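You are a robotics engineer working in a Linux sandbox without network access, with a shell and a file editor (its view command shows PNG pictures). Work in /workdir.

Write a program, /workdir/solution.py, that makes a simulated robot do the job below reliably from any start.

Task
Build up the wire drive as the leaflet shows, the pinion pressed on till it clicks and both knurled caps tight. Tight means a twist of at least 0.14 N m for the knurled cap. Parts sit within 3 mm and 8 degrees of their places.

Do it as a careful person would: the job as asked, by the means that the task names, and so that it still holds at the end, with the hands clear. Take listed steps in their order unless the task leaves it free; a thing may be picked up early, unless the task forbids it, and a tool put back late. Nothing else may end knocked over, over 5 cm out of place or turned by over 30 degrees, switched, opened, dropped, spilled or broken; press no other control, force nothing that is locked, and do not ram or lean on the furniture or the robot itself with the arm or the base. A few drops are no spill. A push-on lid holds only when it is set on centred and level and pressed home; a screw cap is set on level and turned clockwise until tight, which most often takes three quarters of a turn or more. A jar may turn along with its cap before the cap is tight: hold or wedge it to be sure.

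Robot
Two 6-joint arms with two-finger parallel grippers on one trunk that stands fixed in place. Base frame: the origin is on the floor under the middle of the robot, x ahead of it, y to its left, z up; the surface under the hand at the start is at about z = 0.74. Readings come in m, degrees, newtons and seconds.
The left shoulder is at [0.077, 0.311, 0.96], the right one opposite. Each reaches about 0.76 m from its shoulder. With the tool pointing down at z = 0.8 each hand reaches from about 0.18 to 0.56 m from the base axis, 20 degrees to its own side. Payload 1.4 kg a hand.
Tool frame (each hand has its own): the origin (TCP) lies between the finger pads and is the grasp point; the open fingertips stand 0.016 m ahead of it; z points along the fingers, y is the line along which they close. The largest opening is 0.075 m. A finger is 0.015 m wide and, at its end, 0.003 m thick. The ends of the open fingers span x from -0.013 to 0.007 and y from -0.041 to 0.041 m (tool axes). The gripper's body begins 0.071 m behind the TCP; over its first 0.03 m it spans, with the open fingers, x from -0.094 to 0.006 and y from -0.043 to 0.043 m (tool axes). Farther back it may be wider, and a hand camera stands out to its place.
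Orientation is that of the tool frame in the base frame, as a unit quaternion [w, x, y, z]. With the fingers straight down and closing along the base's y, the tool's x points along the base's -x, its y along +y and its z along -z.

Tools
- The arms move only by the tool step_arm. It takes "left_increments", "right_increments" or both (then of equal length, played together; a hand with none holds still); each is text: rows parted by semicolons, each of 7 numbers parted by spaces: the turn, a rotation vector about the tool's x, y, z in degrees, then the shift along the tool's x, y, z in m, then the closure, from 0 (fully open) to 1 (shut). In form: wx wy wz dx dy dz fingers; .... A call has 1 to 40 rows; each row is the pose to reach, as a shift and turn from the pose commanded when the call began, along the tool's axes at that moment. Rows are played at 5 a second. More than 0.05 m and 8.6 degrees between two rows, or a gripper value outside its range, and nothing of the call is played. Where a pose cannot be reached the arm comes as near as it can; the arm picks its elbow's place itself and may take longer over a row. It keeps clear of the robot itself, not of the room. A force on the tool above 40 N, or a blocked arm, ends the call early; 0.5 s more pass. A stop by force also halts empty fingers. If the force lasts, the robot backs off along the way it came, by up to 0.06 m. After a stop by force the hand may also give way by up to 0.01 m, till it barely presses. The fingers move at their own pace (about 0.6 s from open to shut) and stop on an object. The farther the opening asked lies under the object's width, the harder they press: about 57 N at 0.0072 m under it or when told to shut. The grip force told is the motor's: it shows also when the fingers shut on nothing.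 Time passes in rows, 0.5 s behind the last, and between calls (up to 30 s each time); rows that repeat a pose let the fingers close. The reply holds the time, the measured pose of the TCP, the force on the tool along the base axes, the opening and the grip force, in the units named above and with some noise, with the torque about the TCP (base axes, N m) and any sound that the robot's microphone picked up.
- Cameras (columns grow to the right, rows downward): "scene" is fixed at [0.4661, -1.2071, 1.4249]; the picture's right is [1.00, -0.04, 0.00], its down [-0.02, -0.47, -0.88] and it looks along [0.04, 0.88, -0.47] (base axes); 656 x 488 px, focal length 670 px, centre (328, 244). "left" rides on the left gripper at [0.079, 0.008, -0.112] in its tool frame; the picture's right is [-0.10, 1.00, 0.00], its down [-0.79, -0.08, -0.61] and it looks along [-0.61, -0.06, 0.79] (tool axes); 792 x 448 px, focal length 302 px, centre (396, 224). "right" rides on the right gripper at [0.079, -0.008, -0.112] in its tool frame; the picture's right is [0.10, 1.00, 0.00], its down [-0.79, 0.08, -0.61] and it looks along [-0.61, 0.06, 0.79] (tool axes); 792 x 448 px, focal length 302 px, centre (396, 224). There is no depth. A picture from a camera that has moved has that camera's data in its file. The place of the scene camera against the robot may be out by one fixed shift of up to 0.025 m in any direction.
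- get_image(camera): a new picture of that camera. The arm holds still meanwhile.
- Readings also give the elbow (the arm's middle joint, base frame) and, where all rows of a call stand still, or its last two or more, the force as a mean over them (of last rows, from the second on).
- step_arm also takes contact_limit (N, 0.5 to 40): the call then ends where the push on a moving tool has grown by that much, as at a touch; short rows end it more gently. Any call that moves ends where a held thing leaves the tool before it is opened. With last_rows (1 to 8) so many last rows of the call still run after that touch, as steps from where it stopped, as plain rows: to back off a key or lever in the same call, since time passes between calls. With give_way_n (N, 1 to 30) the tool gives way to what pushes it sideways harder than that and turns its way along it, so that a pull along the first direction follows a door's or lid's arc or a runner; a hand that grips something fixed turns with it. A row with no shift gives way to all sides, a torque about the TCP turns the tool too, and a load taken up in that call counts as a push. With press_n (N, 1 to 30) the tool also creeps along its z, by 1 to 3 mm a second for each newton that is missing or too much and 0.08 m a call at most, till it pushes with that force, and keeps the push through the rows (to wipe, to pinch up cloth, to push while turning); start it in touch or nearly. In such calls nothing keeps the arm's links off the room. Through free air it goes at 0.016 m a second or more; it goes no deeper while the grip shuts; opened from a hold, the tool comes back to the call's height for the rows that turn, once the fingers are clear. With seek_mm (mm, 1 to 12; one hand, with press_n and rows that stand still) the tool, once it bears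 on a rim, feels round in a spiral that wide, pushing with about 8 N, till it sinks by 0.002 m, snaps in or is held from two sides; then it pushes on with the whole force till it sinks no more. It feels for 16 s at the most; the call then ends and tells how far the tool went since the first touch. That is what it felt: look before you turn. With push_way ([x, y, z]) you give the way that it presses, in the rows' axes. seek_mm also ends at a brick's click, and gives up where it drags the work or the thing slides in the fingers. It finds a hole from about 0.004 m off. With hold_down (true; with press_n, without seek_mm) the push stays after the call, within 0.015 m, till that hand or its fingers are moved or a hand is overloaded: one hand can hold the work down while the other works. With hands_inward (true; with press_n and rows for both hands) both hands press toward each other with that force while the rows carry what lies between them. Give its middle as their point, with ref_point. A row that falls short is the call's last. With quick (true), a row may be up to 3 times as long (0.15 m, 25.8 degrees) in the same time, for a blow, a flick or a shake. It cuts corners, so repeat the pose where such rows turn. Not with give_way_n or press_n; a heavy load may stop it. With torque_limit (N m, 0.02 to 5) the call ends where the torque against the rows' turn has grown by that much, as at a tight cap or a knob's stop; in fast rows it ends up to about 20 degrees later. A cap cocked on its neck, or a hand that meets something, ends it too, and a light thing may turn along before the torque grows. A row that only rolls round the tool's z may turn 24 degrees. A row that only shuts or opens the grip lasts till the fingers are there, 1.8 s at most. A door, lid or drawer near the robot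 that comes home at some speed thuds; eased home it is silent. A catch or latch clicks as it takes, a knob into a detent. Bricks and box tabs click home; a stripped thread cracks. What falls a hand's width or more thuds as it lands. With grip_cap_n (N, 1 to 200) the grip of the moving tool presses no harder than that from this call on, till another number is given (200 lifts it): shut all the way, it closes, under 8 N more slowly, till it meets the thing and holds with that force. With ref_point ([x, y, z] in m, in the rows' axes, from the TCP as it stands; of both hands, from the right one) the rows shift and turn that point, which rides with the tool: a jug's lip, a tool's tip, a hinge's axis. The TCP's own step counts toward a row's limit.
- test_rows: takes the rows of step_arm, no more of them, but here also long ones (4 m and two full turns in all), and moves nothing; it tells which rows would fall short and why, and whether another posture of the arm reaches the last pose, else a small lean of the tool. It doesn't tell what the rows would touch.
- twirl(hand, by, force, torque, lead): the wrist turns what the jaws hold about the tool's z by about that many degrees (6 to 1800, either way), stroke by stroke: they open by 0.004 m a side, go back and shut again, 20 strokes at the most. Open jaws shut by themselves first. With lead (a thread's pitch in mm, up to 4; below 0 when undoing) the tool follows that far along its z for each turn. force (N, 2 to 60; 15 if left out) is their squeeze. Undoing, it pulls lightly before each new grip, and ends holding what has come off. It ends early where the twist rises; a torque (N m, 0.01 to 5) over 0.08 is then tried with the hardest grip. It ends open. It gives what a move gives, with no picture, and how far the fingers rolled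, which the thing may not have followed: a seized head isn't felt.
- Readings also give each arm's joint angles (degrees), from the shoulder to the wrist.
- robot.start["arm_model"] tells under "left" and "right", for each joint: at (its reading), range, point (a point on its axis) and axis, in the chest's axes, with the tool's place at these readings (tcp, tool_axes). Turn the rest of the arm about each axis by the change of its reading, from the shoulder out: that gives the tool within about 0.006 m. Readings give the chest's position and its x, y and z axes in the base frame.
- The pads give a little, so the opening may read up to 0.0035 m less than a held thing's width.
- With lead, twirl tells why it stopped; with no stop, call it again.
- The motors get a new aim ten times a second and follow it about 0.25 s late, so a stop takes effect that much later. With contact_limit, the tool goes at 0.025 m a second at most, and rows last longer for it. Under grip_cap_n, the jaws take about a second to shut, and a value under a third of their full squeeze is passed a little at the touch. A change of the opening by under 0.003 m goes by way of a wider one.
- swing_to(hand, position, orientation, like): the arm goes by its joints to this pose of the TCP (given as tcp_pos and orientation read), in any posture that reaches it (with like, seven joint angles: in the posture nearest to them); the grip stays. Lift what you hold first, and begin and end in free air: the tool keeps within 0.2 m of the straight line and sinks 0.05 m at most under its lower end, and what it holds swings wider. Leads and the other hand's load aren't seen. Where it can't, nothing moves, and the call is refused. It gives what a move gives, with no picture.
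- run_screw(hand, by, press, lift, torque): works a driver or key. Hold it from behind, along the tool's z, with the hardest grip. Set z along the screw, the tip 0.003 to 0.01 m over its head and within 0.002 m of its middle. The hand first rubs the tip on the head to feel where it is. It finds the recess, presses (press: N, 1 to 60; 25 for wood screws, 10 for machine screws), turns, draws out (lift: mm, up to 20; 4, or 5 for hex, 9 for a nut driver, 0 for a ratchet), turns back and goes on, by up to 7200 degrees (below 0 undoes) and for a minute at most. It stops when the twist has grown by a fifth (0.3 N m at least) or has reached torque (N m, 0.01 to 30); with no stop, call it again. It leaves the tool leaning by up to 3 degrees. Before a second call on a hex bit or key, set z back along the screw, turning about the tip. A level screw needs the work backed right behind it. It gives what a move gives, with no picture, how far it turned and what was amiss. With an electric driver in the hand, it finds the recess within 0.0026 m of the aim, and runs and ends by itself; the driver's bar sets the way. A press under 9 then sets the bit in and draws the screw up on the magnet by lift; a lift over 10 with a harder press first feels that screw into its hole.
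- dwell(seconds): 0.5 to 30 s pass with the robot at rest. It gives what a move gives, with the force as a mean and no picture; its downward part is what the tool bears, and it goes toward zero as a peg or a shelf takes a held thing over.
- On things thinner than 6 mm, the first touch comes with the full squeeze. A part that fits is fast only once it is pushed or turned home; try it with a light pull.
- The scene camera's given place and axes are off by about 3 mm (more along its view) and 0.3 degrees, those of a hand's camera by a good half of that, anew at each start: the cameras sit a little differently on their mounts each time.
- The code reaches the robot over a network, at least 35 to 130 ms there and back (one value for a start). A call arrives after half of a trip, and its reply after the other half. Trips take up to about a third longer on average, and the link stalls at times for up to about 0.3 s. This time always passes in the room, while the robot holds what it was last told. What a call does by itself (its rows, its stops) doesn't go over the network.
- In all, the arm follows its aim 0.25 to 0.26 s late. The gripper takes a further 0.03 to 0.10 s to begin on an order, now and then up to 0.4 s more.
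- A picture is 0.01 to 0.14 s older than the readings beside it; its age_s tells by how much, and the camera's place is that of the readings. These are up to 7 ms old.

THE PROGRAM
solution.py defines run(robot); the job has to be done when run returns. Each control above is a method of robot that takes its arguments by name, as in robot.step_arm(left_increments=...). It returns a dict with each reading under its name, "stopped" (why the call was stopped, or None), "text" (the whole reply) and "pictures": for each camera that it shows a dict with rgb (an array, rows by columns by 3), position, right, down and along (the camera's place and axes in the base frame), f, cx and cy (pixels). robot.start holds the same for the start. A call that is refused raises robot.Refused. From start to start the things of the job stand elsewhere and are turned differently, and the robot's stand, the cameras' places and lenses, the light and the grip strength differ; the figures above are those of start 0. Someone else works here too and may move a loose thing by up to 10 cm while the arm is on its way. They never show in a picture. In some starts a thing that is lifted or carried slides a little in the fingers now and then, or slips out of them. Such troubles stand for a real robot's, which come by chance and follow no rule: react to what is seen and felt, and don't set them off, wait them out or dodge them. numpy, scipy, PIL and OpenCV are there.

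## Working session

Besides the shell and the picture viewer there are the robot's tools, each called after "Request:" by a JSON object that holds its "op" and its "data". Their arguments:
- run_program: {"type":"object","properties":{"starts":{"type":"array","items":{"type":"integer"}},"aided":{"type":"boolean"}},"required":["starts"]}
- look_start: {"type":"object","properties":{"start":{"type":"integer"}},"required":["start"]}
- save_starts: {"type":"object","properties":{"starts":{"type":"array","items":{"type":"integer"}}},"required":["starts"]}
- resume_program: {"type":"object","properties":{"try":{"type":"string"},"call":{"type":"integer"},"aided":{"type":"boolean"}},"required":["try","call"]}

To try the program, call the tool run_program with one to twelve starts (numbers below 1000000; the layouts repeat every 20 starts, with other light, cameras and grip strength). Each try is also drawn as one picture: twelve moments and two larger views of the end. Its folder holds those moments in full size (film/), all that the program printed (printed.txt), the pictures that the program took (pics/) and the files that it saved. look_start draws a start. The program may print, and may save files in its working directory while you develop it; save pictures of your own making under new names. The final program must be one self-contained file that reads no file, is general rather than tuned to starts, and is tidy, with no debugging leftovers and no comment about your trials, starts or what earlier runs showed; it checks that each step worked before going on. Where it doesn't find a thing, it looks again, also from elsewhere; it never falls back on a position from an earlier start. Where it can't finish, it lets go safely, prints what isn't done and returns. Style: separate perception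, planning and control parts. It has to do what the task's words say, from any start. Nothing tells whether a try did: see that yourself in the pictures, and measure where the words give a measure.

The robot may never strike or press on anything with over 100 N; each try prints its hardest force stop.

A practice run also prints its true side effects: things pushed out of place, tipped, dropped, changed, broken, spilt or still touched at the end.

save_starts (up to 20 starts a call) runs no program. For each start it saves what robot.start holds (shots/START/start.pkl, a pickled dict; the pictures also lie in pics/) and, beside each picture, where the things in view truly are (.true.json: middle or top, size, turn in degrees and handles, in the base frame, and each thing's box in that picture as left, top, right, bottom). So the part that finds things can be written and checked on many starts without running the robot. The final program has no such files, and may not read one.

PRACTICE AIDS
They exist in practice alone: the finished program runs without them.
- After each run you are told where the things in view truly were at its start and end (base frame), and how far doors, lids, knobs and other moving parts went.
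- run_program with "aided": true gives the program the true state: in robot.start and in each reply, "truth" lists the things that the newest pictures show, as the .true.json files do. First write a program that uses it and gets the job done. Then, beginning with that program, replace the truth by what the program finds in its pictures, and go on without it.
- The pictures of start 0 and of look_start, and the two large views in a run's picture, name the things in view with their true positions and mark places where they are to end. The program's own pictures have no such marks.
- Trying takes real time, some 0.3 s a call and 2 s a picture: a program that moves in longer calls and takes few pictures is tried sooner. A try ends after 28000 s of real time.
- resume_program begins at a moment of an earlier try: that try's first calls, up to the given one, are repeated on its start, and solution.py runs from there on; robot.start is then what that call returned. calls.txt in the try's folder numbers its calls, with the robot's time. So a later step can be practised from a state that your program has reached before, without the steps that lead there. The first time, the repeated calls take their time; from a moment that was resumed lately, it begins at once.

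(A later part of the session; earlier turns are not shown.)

```bash
cd /workdir; cat src/d_*.py src/e_*.py src/f_*.py
```

```text
# ----------------------------------------------------------------------------
# Perception: fitting a shape's edges to pictures
# ----------------------------------------------------------------------------

FAINT_EDGE, STRONG_EDGE = 2.0, 9.0
WIDEST_SEARCH = 60


class View:
    """A picture with its camera's pose, and the shapes that may hide things in it:
    each given with its pose and a margin."""

    RIM = 2 * WIDEST_SEARCH

    def __init__(self, picture, camera, screens=()):
        self.rgb = np.asarray(picture["rgb"])
        self.image = cv2.GaussianBlur(self.rgb.astype(np.float32), (0, 0), 0.6)
        self.focal = picture["f"]
        self.centre = np.array([picture["cx"], picture["cy"]]) - 0.5
        self.camera, self.screens, self.edge_maps = camera, list(screens), {}

    def project(self, points):
        local = apply(inverse(self.camera), points)
        return self.centre + self.focal * local[..., :2] / np.maximum(local[..., 2:], 1e-3)

    def rays(self, pixels):
        flat = (np.asarray(pixels, float) - self.centre) / self.focal
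        return np.concatenate([flat, np.ones_like(flat[..., :1])], axis=-1) @ self.camera[:3, :3].T

    def on_level(self, pixels, height):
        rays, eye = self.rays(pixels), self.camera[:3, 3]
        return eye + rays * (height - eye[2]) / np.minimum(rays[..., 2:], -1e-3)

    def shows(self, points, border=4):
        """Which points lie within the picture and behind none of its screens."""
        pixels = self.project(points)
        seen = np.all((pixels > border) & (pixels < np.array(self.rgb.shape[1::-1]) - 1 - border), axis=1)
        seen &= apply(inverse(self.camera), points)[:, 2] > 0.02
        for shape, frame, margin in self.screens:
            back = inverse(frame)
            seen[seen] = ~shape.hides(apply(back, self.camera[:3, 3]), apply(back, points[seen]), margin)
        return seen

    def colours(self, pixels):
        grid = np.asarray(pixels, np.float32)
        return cv2.remap(self.image, grid[..., 0], grid[..., 1], cv2.INTER_LINEAR, borderMode=cv2.BORDER_REPLICATE)

    def edge_map(self, sector, slack):
        """How strong an edge lies within `slack` pixels, across one of eight directions; with a rim."""
        if not self.edge_maps:
            right, down = (cv2.Sobel(self.image, cv2.CV_32F, *order, scale=0.125) for order in ((1, 0), (0, 1)))
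            xx, xy, yy = (cv2.transform(a * b, np.ones((1, 3))) for a, b in ((right, right), (right, down), (down, down)))
            angles = np.arange(8) * np.pi / 8
            slopes = [np.sqrt(np.abs(c * c * xx + 2 * c * s * xy + s * s * yy))
                      for c, s in zip(np.cos(angles).tolist(), np.sin(angles).tolist())]
            for k, crossing in enumerate(slopes):
                edge = np.clip((crossing - 1.5 * slopes[k - 4] - 1.0) / STRONG_EDGE, 0, 1)
                self.edge_maps[k, 0] = np.pad(edge, self.RIM)
        if (sector, slack) not in self.edge_maps:
            self.edge_maps[sector, slack] = cv2.dilate(self.edge_maps[sector, 0], np.ones((2 * slack + 1,) * 2, np.uint8))
        return self.edge_maps[sector, slack]


class EdgeProbe:
    """The visible edge samples of a shape in one view, and the picture's edges across each."""

    STEP = 0.5

    def __init__(self, view, shape, frame):
        self.view = view
        eye = apply(inverse(frame), view.camera[:3, 3])
        points, seen = shape.edges(eye)
        seen[seen] = view.shows(apply(frame, points[seen]))
        seen[seen] = ~shape.hides(eye, points[seen], owner=shape.owner[seen])
        self.index, self.points, self.tangents = np.flatnonzero(seen), points[seen], shape.tangents[seen]
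        self.place(frame)

    def place(self, frame):
        self.pixels = self.view.project(apply(frame, self.points))
        along = self.view.project(apply(frame, self.points + self.tangents * 0.2 * MM)) - self.pixels
        self.weight = np.minimum(1.0, np.linalg.norm(along, axis=1) * Shape.SPACING / 0.2 / 2.5)
        self.along = unit(along)
        self.normal = self.along @ np.array([[0.0, 1.0], [-1.0, 0.0]])

    def search(self, reach):
        """Notes each sample's colour steps, with their strength, within so many pixels."""
        across = np.arange(-reach - 1, reach + 1.01, self.STEP)
        line = self.pixels[:, None] + across[None, :, None] * self.normal[:, None]
        colours = sum(self.view.colours(line + k * self.along[:, None]) for k in (-1, 0, 1)) / 3
        slope = np.linalg.norm(colours[:, 2:] - colours[:, :-2], axis=2) / (2 * self.STEP)
        before, here, after = slope[:, :-2], slope[:, 1:-1], slope[:, 2:]
        peak = (here >= before) & (here > after) & (here > FAINT_EDGE)
        bend = np.minimum(before - 2 * here + after, -1e-6)
        self.offsets = across[2:-2] + self.STEP * np.clip(0.5 * (before - after) / bend, -1, 1)
        rival = cv2.dilate(here, np.ones((1, 13), np.uint8))
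        self.strength = peak * np.minimum(1.0, here / STRONG_EDGE) * here / np.maximum(rival, 1e-6)

    def match(self, frame, blur):
        """Each sample's miss, in pixels, to its likeliest edge, and that edge's weight."""
        moved = np.sum((self.view.project(apply(frame, self.points)) - self.pixels) * self.normal, axis=1)
        misses = self.offsets - moved[:, None]
        weights = self.strength / (1 + (misses / blur) ** 2) ** 2
        rows, best = np.arange(len(misses)), weights.argmax(1)
        return misses[rows, best], weights[rows, best] * self.weight

    def jacobian(self, frame):
        relative = inverse(self.view.camera) @ frame
        local = apply(relative, self.points)
        pull = np.c_[self.normal, -np.sum(self.normal * local[:, :2], axis=1) / local[:, 2]]
        pull = (pull * self.view.focal / local[:, 2:]) @ relative[:3, :3]
        return np.c_[pull, np.cross(self.points, pull)]

    def moved(self, frame, shift, covariance):
        """The likeliest pose that shifts the samples so in the picture."""
        jacobian = self.jacobian(frame)
        return nudged(frame, np.linalg.solve(jacobian.T @ jacobian / len(jacobian) + 0.05 * np.linalg.inv(covariance),
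                                             jacobian.T @ (self.normal @ shift) / len(jacobian)))

    def best_shifts(self, reach, count, slack=1):
        """The shifts in the picture, within so many pixels, that lay the samples best on edges."""
        sectors = np.round(np.arctan2(self.normal[:, 1], self.normal[:, 0]) * 8 / np.pi).astype(int) % 8
        maps, side = [self.view.edge_map(sector, slack) for sector in range(8)], 2 * reach + 1
        corners = np.round(self.pixels).astype(int) + View.RIM - reach
        corners = np.clip(corners, 0, np.array(maps[0].shape[::-1]) - side)
        score = np.zeros((side, side), np.float32)
        for (x, y), sector, weight in zip(corners.tolist(), sectors, self.weight.tolist()):
            score += weight * maps[sector][y:y + side, x:x + side]
        score = cv2.GaussianBlur(score, (0, 0), 1.0) / self.weight.sum()
        rows, columns = np.nonzero(score >= cv2.dilate(score, np.ones((7, 7), np.uint8)))
        order = np.argsort(-score[rows, columns])[:count]
        return [(score[rows[i], columns[i]], np.array([columns[i], rows[i]]) - reach) for i in order]


class Fit:
    """A fitted pose with its covariance, the share of the visible edges that the pictures
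    bear out, and how many samples were visible."""

    def __init__(self, frame, covariance, score=0.0, count=0.0):
        self.frame, self.covariance, self.score, self.count = frame, covariance, score, count


def fit_shape(views, shape, prior, covariance, first=None, blurs=(3.0, 1.5, 0.8)):
    """The pose that lays the shape's edges on those of the views, within the prior's covariance."""
    edge_noise = 1.0
    stiffness = np.linalg.inv(covariance)
    frame = prior if first is None else first
    probed = None
    for blur in blurs:
        if probed is None or np.any(np.array(distance_between(probed, frame)) > (1.5 * MM, 1.5)):
            probed, probes = frame, [EdgeProbe(view, shape, frame) for view in views]
            probes = [probe for probe in probes if len(probe.points) > 3]
            if not probes:
                return Fit(prior, covariance)
        for probe in probes:
            probe.place(frame)
            probe.search(round(2 * blur + 3))
        for _ in range(4):
            information, pull = stiffness.copy(), stiffness @ step_between(frame, prior)
            for probe in probes:
                misses, weights = probe.match(frame, blur)
                jacobian = probe.jacobian(frame)
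                information += (jacobian.T * weights) @ jacobian / edge_noise ** 2
                pull += (jacobian.T * weights) @ misses / edge_noise ** 2
            frame = nudged(frame, np.linalg.solve(information, pull))
    count = sum(probe.weight.sum() for probe in probes)
    score = sum(probe.match(frame, 1.5)[1].sum() for probe in probes) / count
    return Fit(frame, np.linalg.inv(information), score, count)


def spread_out(probe, prior, covariance):
    """Poses that cover the covariance once each may be shifted in the picture, with how many
    pixels such a shift may take, and how many the edges may still be off then."""
    root = np.linalg.cholesky(covariance)
    moves = probe.jacobian(prior) @ root
    shifts = np.linalg.lstsq(probe.normal, moves, rcond=0.05)[0]
    _, warps, ways = np.linalg.svd((moves - probe.normal @ shifts) / np.sqrt(len(moves)), full_matrices=False)
    slack = int(np.clip(round(warps[0]), 1, 3))
    counts = np.minimum(np.round(1.2 * warps[:3] / slack), 2)
    levels = [np.arange(-count, count + 1) * 1.7 / (count + 0.3) for count in counts]
    poses = [nudged(prior, root @ (np.array(mix) @ ways[:3])) for mix in itertools.product(*levels)
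             if np.linalg.norm(mix) < 2.3]
    return poses, int(np.clip(2.5 * np.linalg.norm(shifts, 2), 4, WIDEST_SEARCH)), slack


def search_shape(view, shape, priors, covariance, keep=3):
    """Like fit_shape, for priors that may be many pixels off: tries the best few matches."""
    trials = []
    for prior in priors:
        probe = EdgeProbe(view, shape, prior)
        if len(probe.points) > 8:
            poses, reach, slack = spread_out(probe, prior, covariance)
            for start in poses:
                probe.place(start)
                trials += [(score, prior, probe.moved(start, shift, covariance), slack, probe.weight.sum())
                           for score, shift in probe.best_shifts(reach, keep, slack)]
    best = Fit(priors[0], covariance)
    trials.sort(key=lambda trial: -trial[0])
    for score, prior, first, slack, count in trials[:keep]:
        if score < 0.75 * trials[0][0]:
            break
        fit = fit_shape([view], shape, prior, covariance, first, (slack + 2.0, 2.5, 1.5, 0.8))
        if fit.count > 0.5 * count and fit.score > best.score:
            best = fit
    return best


# ----------------------------------------------------------------------------
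# Perception: finding the housing, and finding parts on the bench by their colours
# ----------------------------------------------------------------------------

SEARCH_MIDDLE = (0.52, -0.04, 0.74 + PLATE_HEIGHT)
WORK_AREA = np.array([(-0.30, -0.56), (0.32, 0.60)])

# Each stuff's brightness, red over green and green over blue, as logarithms
# against those of the bench, and how much they vary.
STUFFS = {
    "bench": ((-0.1, 0.0, 0.0), (0.35, 0.045, 0.045)),
    "steel": ((0.28, 0.15, 0.14), (0.28, 0.05, 0.045)),
    "cream": ((0.44, 0.20, 0.25), (0.22, 0.05, 0.05)),
    "black": ((-0.65, 0.17, 0.16), (0.28, 0.07, 0.07)),
    "orange": ((0.14, 0.60, 0.48), (0.28, 0.17, 0.2)),
    "red": ((0.0, 1.0, 0.19), (0.4, 0.3, 0.09)),
    "brass": ((-0.05, 0.38, 0.85), (0.4, 0.1, 0.17)),
    "wood": ((0.0, 0.41, 0.44), (0.28, 0.055, 0.07)),
    "blue": ((0.0, -0.27, -0.38), (0.35, 0.12, 0.11)),
}
GROUNDS = ("bench", "wood")


def grid(area, step, height):
    xs, ys = (np.arange(low, high, step) for low, high in np.transpose(area))
    return np.c_[np.stack(np.meshgrid(xs, ys), axis=-1).reshape(-1, 2), np.full(len(xs) * len(ys), height)]


def find_housing(view):
    priors = [level_pose((x, y, 0)) for x in (-0.08, 0, 0.08) for y in (-0.08, 0, 0.08)]
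    return search_shape(view, HOUSING, priors, spread((25, 25, 10), (3, 3, 7)), 8)


class Palette:
    """How likely each pixel of a view shows each stuff."""

    def __init__(self, view):
        self.view = view
        logs = np.log(view.image + 8) @ np.float32([[1 / 3, 1, 0], [1 / 3, -1, 1], [1 / 3, 0, -1]])
        ground = grid(WORK_AREA, 0.01, BENCH)
        columns, rows = view.project(ground[view.shows(ground)]).astype(int).T
        samples = logs[rows, columns] if len(rows) > 30 else logs.reshape(-1, 3)
        blueness = -samples[:, 1] - samples[:, 2]
        logs -= np.median(samples[blueness > np.percentile(blueness, 80) - 0.12], axis=0)
        likes = {stuff: np.exp(-0.5 * np.sum(((logs - np.float32(mean)) / np.float32(deviation)) ** 2, axis=2))
                 for stuff, (mean, deviation) in STUFFS.items()}
        total = sum(likes.values()) + 0.004
        self.shares = {stuff: like / total for stuff, like in likes.items()}

    def share(self, stuff, points):
        pixels = np.round(self.view.project(points)).astype(int)
        inside = np.all((pixels >= 0) & (pixels < self.shares[stuff].shape[::-1]), axis=-1)
        return self.shares[stuff][pixels[..., 1] * inside, pixels[..., 0] * inside] * inside

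    def likeness(self, kind, origins, rotation):
        """How well the colours bear out a part of this kind at each origin, from 0 to 1."""
        score = np.ones(len(origins))
        for stuff, spots in kind.spots.items():
            hopeful = score > 0.3
            points = origins[hopeful, None] + spots @ rotation.T
            share = self.share(stuff, points)
            if stuff in GROUNDS:
                share = 0.17 + 0.83 * np.maximum(share, self.share(stuff, points + UP * kind.height))
            score[hopeful] *= 0.1 + 0.9 * share.mean(1)
        return score

    def guesses(self, kind, area, count):
        """The likeliest upright poses within an area, no two of them alike."""
        stuff, spots = next(iter(kind.spots.items()))
        anchors = grid(area, 2.5 * MM, BENCH + kind.rest + spots[0, 2])
        anchors = anchors[self.share(stuff, anchors) > 0.4]
        anchors = anchors[self.view.shows(anchors) & (np.linalg.norm(anchors - self.view.camera[:3, 3], axis=1) < 0.52)]
        trials = []
        for yaw in [0] if kind.is_round else range(0, 360, 6):
            origins = anchors - turn_z(yaw) @ spots[0]
            middles = origins + turn_z(yaw) @ kind.shape.middle
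            trials.append(np.c_[self.likeness(kind, origins, turn_z(yaw)), np.full(len(origins), yaw), origins, middles])
        trials, chosen = np.vstack(trials), []
        while len(chosen) < count and np.any(trials[:, 0] > 0.3):
            best = trials[trials[:, 0].argmax()]
            chosen.append(level_pose(best[2:5], best[1]))
            trials = trials[np.linalg.norm(trials[:, 5:] - best[5:], axis=1) > 20 * MM]
        return chosen


class Sighting:
    """A part seen upright on the bench; the score joins its colours' and its edges'."""

    def __init__(self, palette, kind, fit):
        self.kind, self.frame = kind, fit.frame
        self.colour = palette.likeness(kind, fit.frame[None, :3, 3], fit.frame[:3, :3])[0]
        self.score = self.colour * fit.score
        self.distance = np.linalg.norm(palette.view.camera[:3, 3] - fit.frame[:3, 3])


def sight_parts(palette, kind, area=WORK_AREA, count=5):
    doubt = spread((3, 3, 1), (0.5, 0.5, 4))
    return [Sighting(palette, kind, search_shape(palette.view, kind.shape, [guess], doubt, 2))
            for guess in palette.guesses(kind, area, count)]


# ----------------------------------------------------------------------------
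# The arms' kinematics, and their calibration against the housing.
# Joint angles are in radians here.
# ----------------------------------------------------------------------------

def tool_rotation(yaw, tilt, lean=0.0):
    """Fingers down, then tilted so that they point ahead, leaned sideways, and turned to the yaw."""
    return turn_z(yaw) @ turn((np.radians(lean), 0, 0)) @ turn((0, -np.radians(tilt), 0)) @ np.diag([-1.0, 1.0, -1.0])


class Chain:
    """One arm's joints. Every method takes one posture or an array of them."""

    USED = [0, 1, 3, 4, 5, 6]
    ELBOW = 2

    def __init__(self, start, side):
        model = start["arm_model"][side]
        chest = pose(start["chest position"], Rotation.from_matrix(np.transpose(start["chest axes"])).as_matrix())
        self.rest = np.radians(model["at"])[self.USED]
        self.low, self.high = np.radians(model["range"])[self.USED].T
        self.axes = unit(np.array(model["axis"])[self.USED]) @ chest[:3, :3].T
        self.points = apply(chest, model["point"])[self.USED]
        self.end = chest @ pose(model["tcp"], Rotation.from_matrix(np.transpose(model["tool_axes"])).as_matrix())
        self.twists = np.zeros((6, 4, 4))
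        self.twists[:, :3, :3] = np.cross(np.eye(3)[None], self.axes[:, None])
        self.twists[:, :3, 3] = -np.cross(self.axes, self.points)
        self.shoulder = self.points[0]

    def forward(self, angles):
        """The tool's pose, and each joint's axis and a point on it."""
        change = (np.asarray(angles) - self.rest)[..., None, None]
        moves = np.eye(4) + np.sin(change) * self.twists + (1 - np.cos(change)) * (self.twists @ self.twists)
        for joint in range(1, 6):
            moves[..., joint, :, :] = moves[..., joint - 1, :, :] @ moves[..., joint, :, :]
        axes = (moves[..., :3, :3] @ self.axes[..., None])[..., 0]
        points = (moves[..., :3, :3] @ self.points[..., None])[..., 0] + moves[..., :3, 3]
        return moves[..., 5, :, :] @ self.end, axes, points

    def tool(self, angles):
        return self.forward(angles)[0]

    def solve(self, targets, guess=None):
        """The postures for an array of tool poses, and which of them were reached."""
        targets, lever = np.asarray(targets), 0.2
        if guess is None:
            offset = targets[:, :2, 3] - self.shoulder[:2]
            bearing = np.arctan2(offset[:, 1], offset[:, 0])
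            heading = np.arctan2(-targets[:, 0, 1], targets[:, 1, 1])
            guess = np.tile(np.radians([0.0, 45, 70, 55, 90, 0]), (len(targets), 1))
            guess[:, 0], guess[:, 5] = bearing, np.radians(wrap(np.degrees(bearing - heading)))
        postures, open_ = np.broadcast_to(guess, (len(targets), 6)).copy(), np.arange(len(targets))
        for _ in range(16):
            tools, axes, points = self.forward(postures[open_])
            twist = np.cross(tools[:, :3, :3], targets[open_, :3, :3], axis=1).sum(2) / 2
            miss = np.c_[targets[open_, :3, 3] - tools[:, :3, 3], lever * twist]
            rates = np.concatenate([np.cross(axes, tools[:, None, :3, 3] - points), lever * axes], axis=2)
            step = np.linalg.solve(rates @ rates.transpose(0, 2, 1) + 2e-5 * np.eye(6), rates @ miss[..., None])[..., 0]
            postures[open_] += step / np.maximum(1.0, np.abs(step).max(1, keepdims=True) / 0.4)
            postures[:, self.ELBOW] = np.maximum(postures[:, self.ELBOW], np.radians(22))
            open_ = open_[np.abs(miss).max(1) > 2e-5]
            if not len(open_):
                break
        return postures, np.abs(self.tool(postures) - targets).max((1, 2)) < 3e-4

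    def room(self, angles):
        """How many degrees a posture keeps from the joints' limits and from a straight elbow."""
        limits = np.minimum(angles - self.low, self.high - angles).min(-1)
        return np.minimum(np.degrees(limits), np.degrees(angles[..., self.ELBOW]) - 30)

    def loads(self, angles):
        """The joints' torques under the arm's own weight, in N m."""
        tool, axes, points = self.forward(angles)
        arm = (points[..., 1:4, :] + points[..., 2:5, :]) / 2
        wrist = points[..., 5:, :] + np.array([[0], [0.06]]) * tool[..., None, :3, 2]
        levers = np.concatenate([arm, wrist], axis=-2)[..., None, :, :] - points[..., None, :]
        masses = np.triu(np.ones((6, 5)), -1) * (1.4, 1.0, 0.45, 0.4, 0.6)
        return np.sum(np.cross(np.sum(levers * masses[..., None], axis=-2), -9.81 * UP) * axes, axis=-1)


class Calibration:
    """Estimates the housing's pose together with how each arm differs from its readings: an offset
    and a sag under load for each joint, and a shift of the tool. It takes and gives poses in the
    housing's frame; until that is sighted, the middle of the search area stands in for it."""

    MEAN = np.r_[np.zeros(6), np.radians([0, 0, 0.1, 0.05, 0.25, 0]), np.zeros(3)]
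    DEVIATION = np.r_[np.radians([1.5, 1.5, 1.5, 2.5, 2.5, 3]), np.radians([1e-3, 0.06, 0.15, 0.2, 0.2, 1e-3]),
                      np.full(3, 2 * MM)]
    PLAY = spread(0.6, 0.18)

    def __init__(self, chains):
        self.chains, self.sightings = chains, []
        self.columns = {side: np.arange(15) + 15 * i for i, side in enumerate(chains)}
        self.errors = np.tile(self.MEAN, 2)
        self.housing = level_pose(SEARCH_MIDDLE)
        self.covariance = None

    def offsets(self, side, loads):
        errors = self.errors[self.columns[side]]
        return errors[:6] + errors[6:12] * loads

    def shift(self, side):
        return pose(self.errors[self.columns[side]][12:])

    def tools(self, side, angles):
        """The tool's true poses at these readings."""
        chain = self.chains[side]
        return inverse(self.housing) @ chain.tool(angles + self.offsets(side, chain.loads(angles))) @ self.shift(side)

    def sensitivity(self, side, angles, loads):
        """The tool's true pose in the base frame, and how it changes with the errors."""
        tool, axes, points = self.chains[side].forward(angles + self.offsets(side, loads))
        tool = tool @ self.shift(side)
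        joints = np.vstack([(np.cross(axes, tool[:3, 3] - points) @ tool[:3, :3]).T, (axes @ tool[:3, :3]).T])
        rates = np.zeros((6, 36))
        rates[:, self.columns[side]] = np.hstack([joints, joints * loads, np.eye(6, 3)])
        return tool, rates

    def readings_for(self, side, tools, guess=None):
        """The joint readings at which the tool truly stands at these poses, and which can be reached."""
        chain = self.chains[side]
        angles, reached = chain.solve(self.housing @ np.asarray(tools) @ inverse(self.shift(side)), guess)
        return angles - self.offsets(side, chain.loads(angles - self.offsets(side, chain.loads(angles)))), reached

    def doubt(self, side, angles):
        """The covariance of the housing's pose as seen from the tool."""
        tool, rates = self.sensitivity(side, angles, self.chains[side].loads(angles))
        seen = inverse(tool) @ self.housing
        rates = carrier(seen) @ rates
        rates[:, 30:] = -np.eye(6)
        return rates @ self.covariance @ rates.T + carried(self.PLAY, seen)

    def add(self, side, angles, seen, covariance):
        """Takes in the housing's pose as seen in the tool's frame."""
        weight = np.linalg.inv(4 * covariance + carried(self.PLAY, seen))
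        if not self.sightings:
            self.housing = self.housing @ self.tools(side, angles) @ seen
        self.sightings.append((side, angles, self.chains[side].loads(angles), seen, weight))
        stiffness = np.r_[np.tile(self.DEVIATION, 2), 1, 1, 1, np.radians([0.05, 0.05]), 1] ** -2
        for round_ in range(3 if len(self.sightings) < 14 else 2):
            information = np.diag(stiffness)
            tilt = np.cross(UP, self.housing[2, :3])
            pull = stiffness * np.r_[np.tile(self.MEAN, 2) - self.errors, 0, 0, 0, tilt[:2], 0]
            for hand, posture, loads, sight, weight in self.sightings:
                tool, rates = self.sensitivity(hand, posture, loads)
                rates, miss = carrier(sight) @ rates, step_between(self.housing, tool @ sight)
                rates[:, 30:] = -np.eye(6)
                if round_:
                    weight = weight / max(1.0, miss @ weight @ miss / 20)
                information += rates.T @ weight @ rates
                pull -= rates.T @ weight @ miss
            self.covariance = np.linalg.inv(information)
            step = self.covariance @ pull
            self.errors, self.housing = self.errors + step[:30], nudged(self.housing, step[30:])
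```

```bash
cd /workdir; cat src/g_*.py; cat t3.py dev2.py
```

```text
# ----------------------------------------------------------------------------
# Planning: what stands where, grips that suit both ends of a part's way,
# and paths around things. All poses are in the housing's frame.
# ----------------------------------------------------------------------------

PAD = np.array([0, 0, 11.5 * MM])
TILTS = (-30, -20, -10, 0, 8, 14, 20, 25, 30, 35, 40, 44)
LEAST_PLAY = 5 * MM
HOVER = 13 * MM


class Part:
    def __init__(self, kind, frame):
        self.kind, self.frame = kind, frame

    @property
    def middle(self):
        return apply(self.frame, self.kind.shape.middle)


class Scene:
    def __init__(self):
        self.loose, self.fitted, self.holders = [], [], []

    def things(self, without=None):
        """All that stands on the bench as (shape, pose), the housing first."""
        parts = [(part.kind.shape, part.frame) for part in self.loose + self.fitted if part is not without]
        return [(HOUSING, np.eye(4))] + [(HOLDER, frame) for frame in self.holders] + parts


class Terrain:
    """The heights of things on a millimetre grid, widened by several margins."""

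    MARGINS = (1, 2, 3, 4, 6, 10, 15)
    CORNER = WORK_AREA[0]

    def __init__(self, things):
        heights = np.full(np.round((WORK_AREA[1] - self.CORNER) / MM).astype(int), BENCH, np.float32)
        for shape, frame in things:
            for planes, _, _, corners in shape.solids:
                cells = (apply(frame, corners)[:, :2] - self.CORNER) / MM
                low, high = (np.clip(edge, 0, heights.shape).astype(int) for edge in (cells.min(0), cells.max(0) + 1))
                normals = planes[:, :3] @ frame[:3, :3].T
                places = (np.moveaxis(np.mgrid[low[0]:high[0], low[1]:high[1]], 0, -1) + 0.5) * MM + self.CORNER
                rises = np.where(np.abs(normals[:, 2]) < 1e-4, 1e-4, normals[:, 2])
                levels = (normals @ frame[:3, 3] - planes[:, 3] - places @ normals[:, :2].T) / rises
                top, bottom = levels[..., rises > 0].min(-1), levels[..., rises < 0].max(-1)
                patch = heights[low[0]:high[0], low[1]:high[1]]
                patch[...] = np.where(top > bottom, np.maximum(patch, top), patch)
        self.maps, self.highest = [], heights.max()
        for growth in np.diff((0,) + self.MARGINS):
            span = np.arange(-growth, growth + 1)
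            reach = growth + (0.5 if len(self.maps) % 2 else 0.2)
            heights = cv2.dilate(heights, np.uint8(np.hypot(span, span[:, None]) <= reach))
            self.maps.append(heights)

    def clearance(self, frames, cloud, above=np.inf):
        """The widest margin that the cloud keeps at each pose, in m; 0 if none.
        Upward it need keep no more than `above`."""
        points = np.float32(frames[:, None, :3, 3]) + np.float32(cloud) @ np.float32(frames[:, :3, :3]).transpose(0, 2, 1)
        owner, index = np.nonzero(points[..., 2] < self.highest + self.MARGINS[-1] * MM)
        points = points[owner, index]
        cells = np.clip(((points[:, :2] - self.CORNER) / MM).astype(int), 0, np.array(self.maps[0].shape) - 1)
        result, heights = np.full(len(frames), self.MARGINS[-1] * MM), points[:, 2]
        for level in reversed(range(len(self.MARGINS))):
            near = heights < self.maps[level][cells[:, 0], cells[:, 1]] + min(self.MARGINS[level] * MM, above)
            owner, cells, heights = owner[near], cells[near], heights[near]
            result[owner] = self.MARGINS[level - 1] * MM if level else 0.0
        return result


class Grip:
    """A hold with the hand's yaw and tilt, and so the tool's pose in the part's frame."""

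    def __init__(self, hold, yaw, tilt):
        self.hold, self.yaw, self.tilt = hold, yaw, tilt
        rotation = tool_rotation(yaw, tilt)
        self.tool = pose(hold.middle - rotation @ PAD, rotation)


class Move:
    """One hand takes a part with a grip, as if it stood at `source`, and brings it to `target`."""

    def __init__(self, side, grip, source, target, cost):
        self.side, self.grip, self.source, self.target, self.cost = side, grip, source, target, cost


def backed_off(tools, distance):
    """Tool poses drawn back, half along the vertical and half along their fingers."""
    result = np.array(tools)
    result[..., :3, 3] += distance * unit(UP - result[..., :3, 2])
    return result


def spun(kind, frame, step=10):
    """The poses in which a part looks as it does in this one."""
    return np.array([frame @ level_pose((0, 0, 0), spin) for spin in (range(0, 360, step) if kind.is_round else [0])])


class Planner:
    def __init__(self, calibration):
        self.calibration = calibration

    def postures(self, side, tools):
        """The postures for these tool poses, and the room each leaves: below 0 if out of reach."""
        angles, reached = self.calibration.readings_for(side, tools)
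        return angles, np.where(reached, self.calibration.chains[side].room(angles), -99.0)

    def strain(self, side, tools, rise):
        """What it costs to work at each pose and to rise from it; infinite if out of reach."""
        costs = np.full(len(tools), np.inf)
        slant = np.degrees(np.arccos(np.clip(-tools[:, 2, 2], -1, 1)))
        hopeful = np.flatnonzero(slant < 62)
        if len(hopeful):
            angles, room = self.postures(side, tools[hopeful])
            good = room >= 2
            hopeful, angles, room = hopeful[good], angles[good], room[good]
        if len(hopeful):
            room = np.minimum(room, self.postures(side, tools[hopeful] + pose(UP * rise) - np.eye(4))[1])
            wrist = np.degrees(np.abs(angles[:, 4:] - (np.pi / 2, 0))) @ (0.05, 0.02)
            costs[hopeful] = np.where(room < 2, np.inf, 0.8 * np.maximum(12 - room, 0) + wrist)
        return costs + 0.1 * slant + 0.3 * np.maximum(slant - 35, 0)

    @staticmethod
    def crowding(tools, opening, terrain):
        """What it costs to come so near to things; infinite if the hand would touch one."""
        cloud = hand_cloud(opening)
        body = cloud[:, 2] < -45 * MM
        free = terrain.clearance(tools, cloud[body]) - 2 * MM
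        for back in (0, 12 * MM, 25 * MM):
            free = np.minimum(free, terrain.clearance(backed_off(tools, back), cloud[~body], 0.8 * MM))
        return np.where(free < 0.5 * MM, np.inf, 3.0 * np.maximum(4 - free / MM, 0))

    def costs(self, side, frames, grips, rise, terrain):
        """The cost of each grip at each pose of a part, as an array of grips by poses."""
        tools = (frames[None] @ np.array([grip.tool for grip in grips])[:, None]).reshape(-1, 4, 4)
        costs = self.strain(side, tools, rise)
        for hold in {grip.hold for grip in grips}:
            chosen = np.repeat([grip.hold is hold for grip in grips], len(frames)) & np.isfinite(costs)
            costs[chosen] += hold.cost / 2 + self.crowding(tools[chosen], hold.width + min(hold.play, LEAST_PLAY), terrain)
        return costs.reshape(len(grips), len(frames))

    def opening(self, tool, hold, terrain):
        """How wide to open: so that the fingers keep as far from the part as from its neighbours."""
        for play in np.arange(hold.play, LEAST_PLAY, -2 * MM):
            cloud = hand_cloud(hold.width + play)
            if terrain.clearance(tool[None], cloud[cloud[:, 2] > -45 * MM], 0.0)[0] >= min(play / 2, 3 * MM):
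                return hold.width + play
        return hold.width + min(hold.play, LEAST_PLAY)

    def ends(self, kind, frame, rise, terrain):
        """For each hand and grip that suits a part at this pose: the cost, and the pose as spun for it."""
        grips = GRIPS[kind]
        frames, ends = spun(kind, frame), {}
        for side in self.calibration.chains:
            for grip, costs in zip(grips, self.costs(side, frames, grips, rise, terrain)):
                if np.isfinite(costs.min()):
                    ends[side, grip] = costs.min(), frames[costs.argmin()]
        return ends

    @staticmethod
    def direct(takings, settings):
        """The cheapest move between two ends, or None."""
        moves = [Move(*key, takings[key][1], settings[key][1], takings[key][0] + settings[key][0])
                 for key in takings if key in settings]
        return min(moves, key=lambda move: move.cost, default=None)

    def relay(self, kind, takings, settings, spots, terrain):
        """The move to one of the spots on the bench that makes for the cheapest way in two moves, or None."""
        frames = np.array([level_pose(spot, yaw) for spot in spots for yaw in range(0, 360, 20)])

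        def tables(ends):
            for side in self.calibration.chains:
                grips = sorted((grip for hand, grip in ends if hand == side), key=lambda grip: ends[side, grip][0])[:4]
                for grip in grips:
                    yield (side, grip), ends[side, grip][0] + self.costs(side, frames, [grip], HOVER, terrain)[0]

        firsts, seconds = dict(tables(takings)), dict(tables(settings))
        if not firsts or not seconds:
            return None
        onward = np.min(list(seconds.values()), axis=0)
        if kind.is_round:
            onward = np.repeat(onward.reshape(len(spots), -1).min(1), len(frames) // len(spots))
        moves = []
        for key, costs in firsts.items():
            source = takings[key][1]
            costs = costs + onward + 20 * np.linalg.norm(frames[:, :3, 3] - source[:3, 3], axis=1)
            moves.append(Move(*key, source, frames[costs.argmin()], costs.min()))
        return min((move for move in moves if np.isfinite(move.cost)), key=lambda move: move.cost, default=None)

    def lifted(self, side, tool, height):
        """The posture with the tool raised, and drawn toward the shoulder if its reach calls for it."""
        shoulder = apply(inverse(self.calibration.housing), self.calibration.chains[side].shoulder)
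        inward = unit((shoulder - tool[:3, 3]) * (1, 1, 0))
        angles, room = self.postures(side, [shifted(tool, UP * height + inward * pull) for pull in np.arange(0, 0.15, 0.01)])
        return angles[np.argmax(room >= 0)] if np.any(room >= 0) else None

    def route(self, side, angles, goal, cloud, terrain, descent=0.0):
        """Postures that lead to the goal, clear of the terrain, or None. It rises no higher than it
        must, and comes down on the goal from `descent` above at least."""
        start = self.calibration.tools(side, angles)
        (last,), (room,) = self.postures(side, [goal])
        if room < -6:
            return None
        ends = np.array([start, goal])
        snug = terrain.clearance(ends, cloud)
        rises = (0.0, 0.02, 0.045, 0.08, 0.12, 0.17, 0.23)
        firsts = {rise: self.lifted(side, start, rise) if rise else angles for rise in rises}
        seconds = {rise: self.lifted(side, goal, max(rise, descent)) if rise + descent else last for rise in rises}

        def is_clear(first, second):
            steps = np.linspace(first, second, 2 + int(np.degrees(np.abs(second - first).max()) / 1.5))
            tools = self.calibration.tools(side, steps)
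            away = np.linalg.norm(tools[:, None, :3, 3] - ends[:, :3, 3], axis=2)
            needed = np.minimum((snug - 2.5 * MM + 0.12 * away).min(1), 14 * MM)
            return np.all(terrain.clearance(tools, cloud) >= needed)

        firsts = {rise: via for rise, via in firsts.items() if via is not None and is_clear(angles, via)}
        seconds = {rise: via for rise, via in seconds.items() if via is not None and is_clear(via, last)}
        for up, down in sorted(itertools.product(firsts, seconds), key=sum):
            if is_clear(firsts[up], seconds[down]):
                return np.array([firsts[up], seconds[down], last])
        return None


GRIPS = {kind: [Grip(hold, yaw, tilt) for hold in kind.holds for yaw in hold.yaws for tilt in TILTS] for kind, _ in STEPS}


from dev2 import *
L=pickle.load(open('layouts.pkl','rb'));start=pickle.load(open('runs/007_start0/start.pkl','rb'))
C=Calibration({s:Chain(start,s) for s in('left','right')});C.housing=HTRUE;P=Planner(C)
def nm(m): return '%s h%d y%d t%d c%.0f'%(m.side[0],[h for k in GRIPS if m.grip in GRIPS[k] for h in k.holds].index(m.grip.hold),m.grip.yaw,m.grip.tilt,m.cost) if m else 'NONE'
for n in map(int,sys.argv[1:]):
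    S=Scene();S.loose=tparts(L[n]);S.holders=[p.frame for p in S.loose if p.kind.rest];o=[];t=time.time()
    for kind,pos in STEPS:
        seat=pose(np.array(pos)*MM);opts=[]
        for p in S.loose:
            if p.kind is kind:
                T=Terrain(S.things(p));a,b=P.ends(kind,p.frame,HOVER,T),P.ends(kind,seat,kind.entry+HOVER,T);opts.append((P.direct(a,b),p,a,b,T))
        if not opts: continue
        m,p,a,b,T=min(opts,key=lambda x:x[0].cost if x[0] else 999)
        s=kind.name.split()[0][:3]+kind.name.split()[-1][:1]+':'+nm(m)
        if not m or m.cost>30:
            spots=[x for x in grid(np.array([(-0.18,-0.36),(0.08,0.42)]),0.06,BENCH) if T.clearance(pose(x)[None],grid(np.array([(-.04,-.04),(.041,.041)]),0.01,0.005),0)[0]>0.01]
            s+=' (%d/%d relay %s)'%(len(a),len(b),nm(P.relay(kind,a,b,spots,T)))
        o.append(s);S.loose.remove(p);p.frame=seat;S.fitted.append(p)
    print(n,'%.0fs'%(time.time()-t),' | '.join(o))
from dev import *
np.set_printoptions(precision=1,suppress=True,linewidth=200)
KINDS=dict(pinion=PINION,gear=GEAR,roll=ROLL,cap=CAP,blue=BLUE_GUIDE,brass=BRASS_GUIDE,inlet=INLET_ARM,outlet=OUTLET_ARM,tensioner=TENSIONER)
HTRUE=pose((0.52,-0.05,0.808))
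def tframe(t):
    k=[v for n,v in KINDS.items() if n in t['name']][0]
    yaw=0 if k.is_round else t['yaw']+90
    off={INLET_ARM:(0.0122,-0.0292),OUTLET_ARM:(0.0122,0.0292),TENSIONER:(-0.0445,0)}.get(k,(0,0))
    half={PINION:10.3,GEAR:11,ROLL:6,CAP:8.3,BLUE_GUIDE:8.7,BRASS_GUIDE:8.7,INLET_ARM:16.3,OUTLET_ARM:16.3,TENSIONER:11}[k]
    return k,inverse(HTRUE)@level_pose(t['centre'],yaw)@pose((*off,-half*MM))
def tparts(truth): return [Part(*tframe(t)) for t in truth or () if any(n in t['name'] for n in KINDS)]
```

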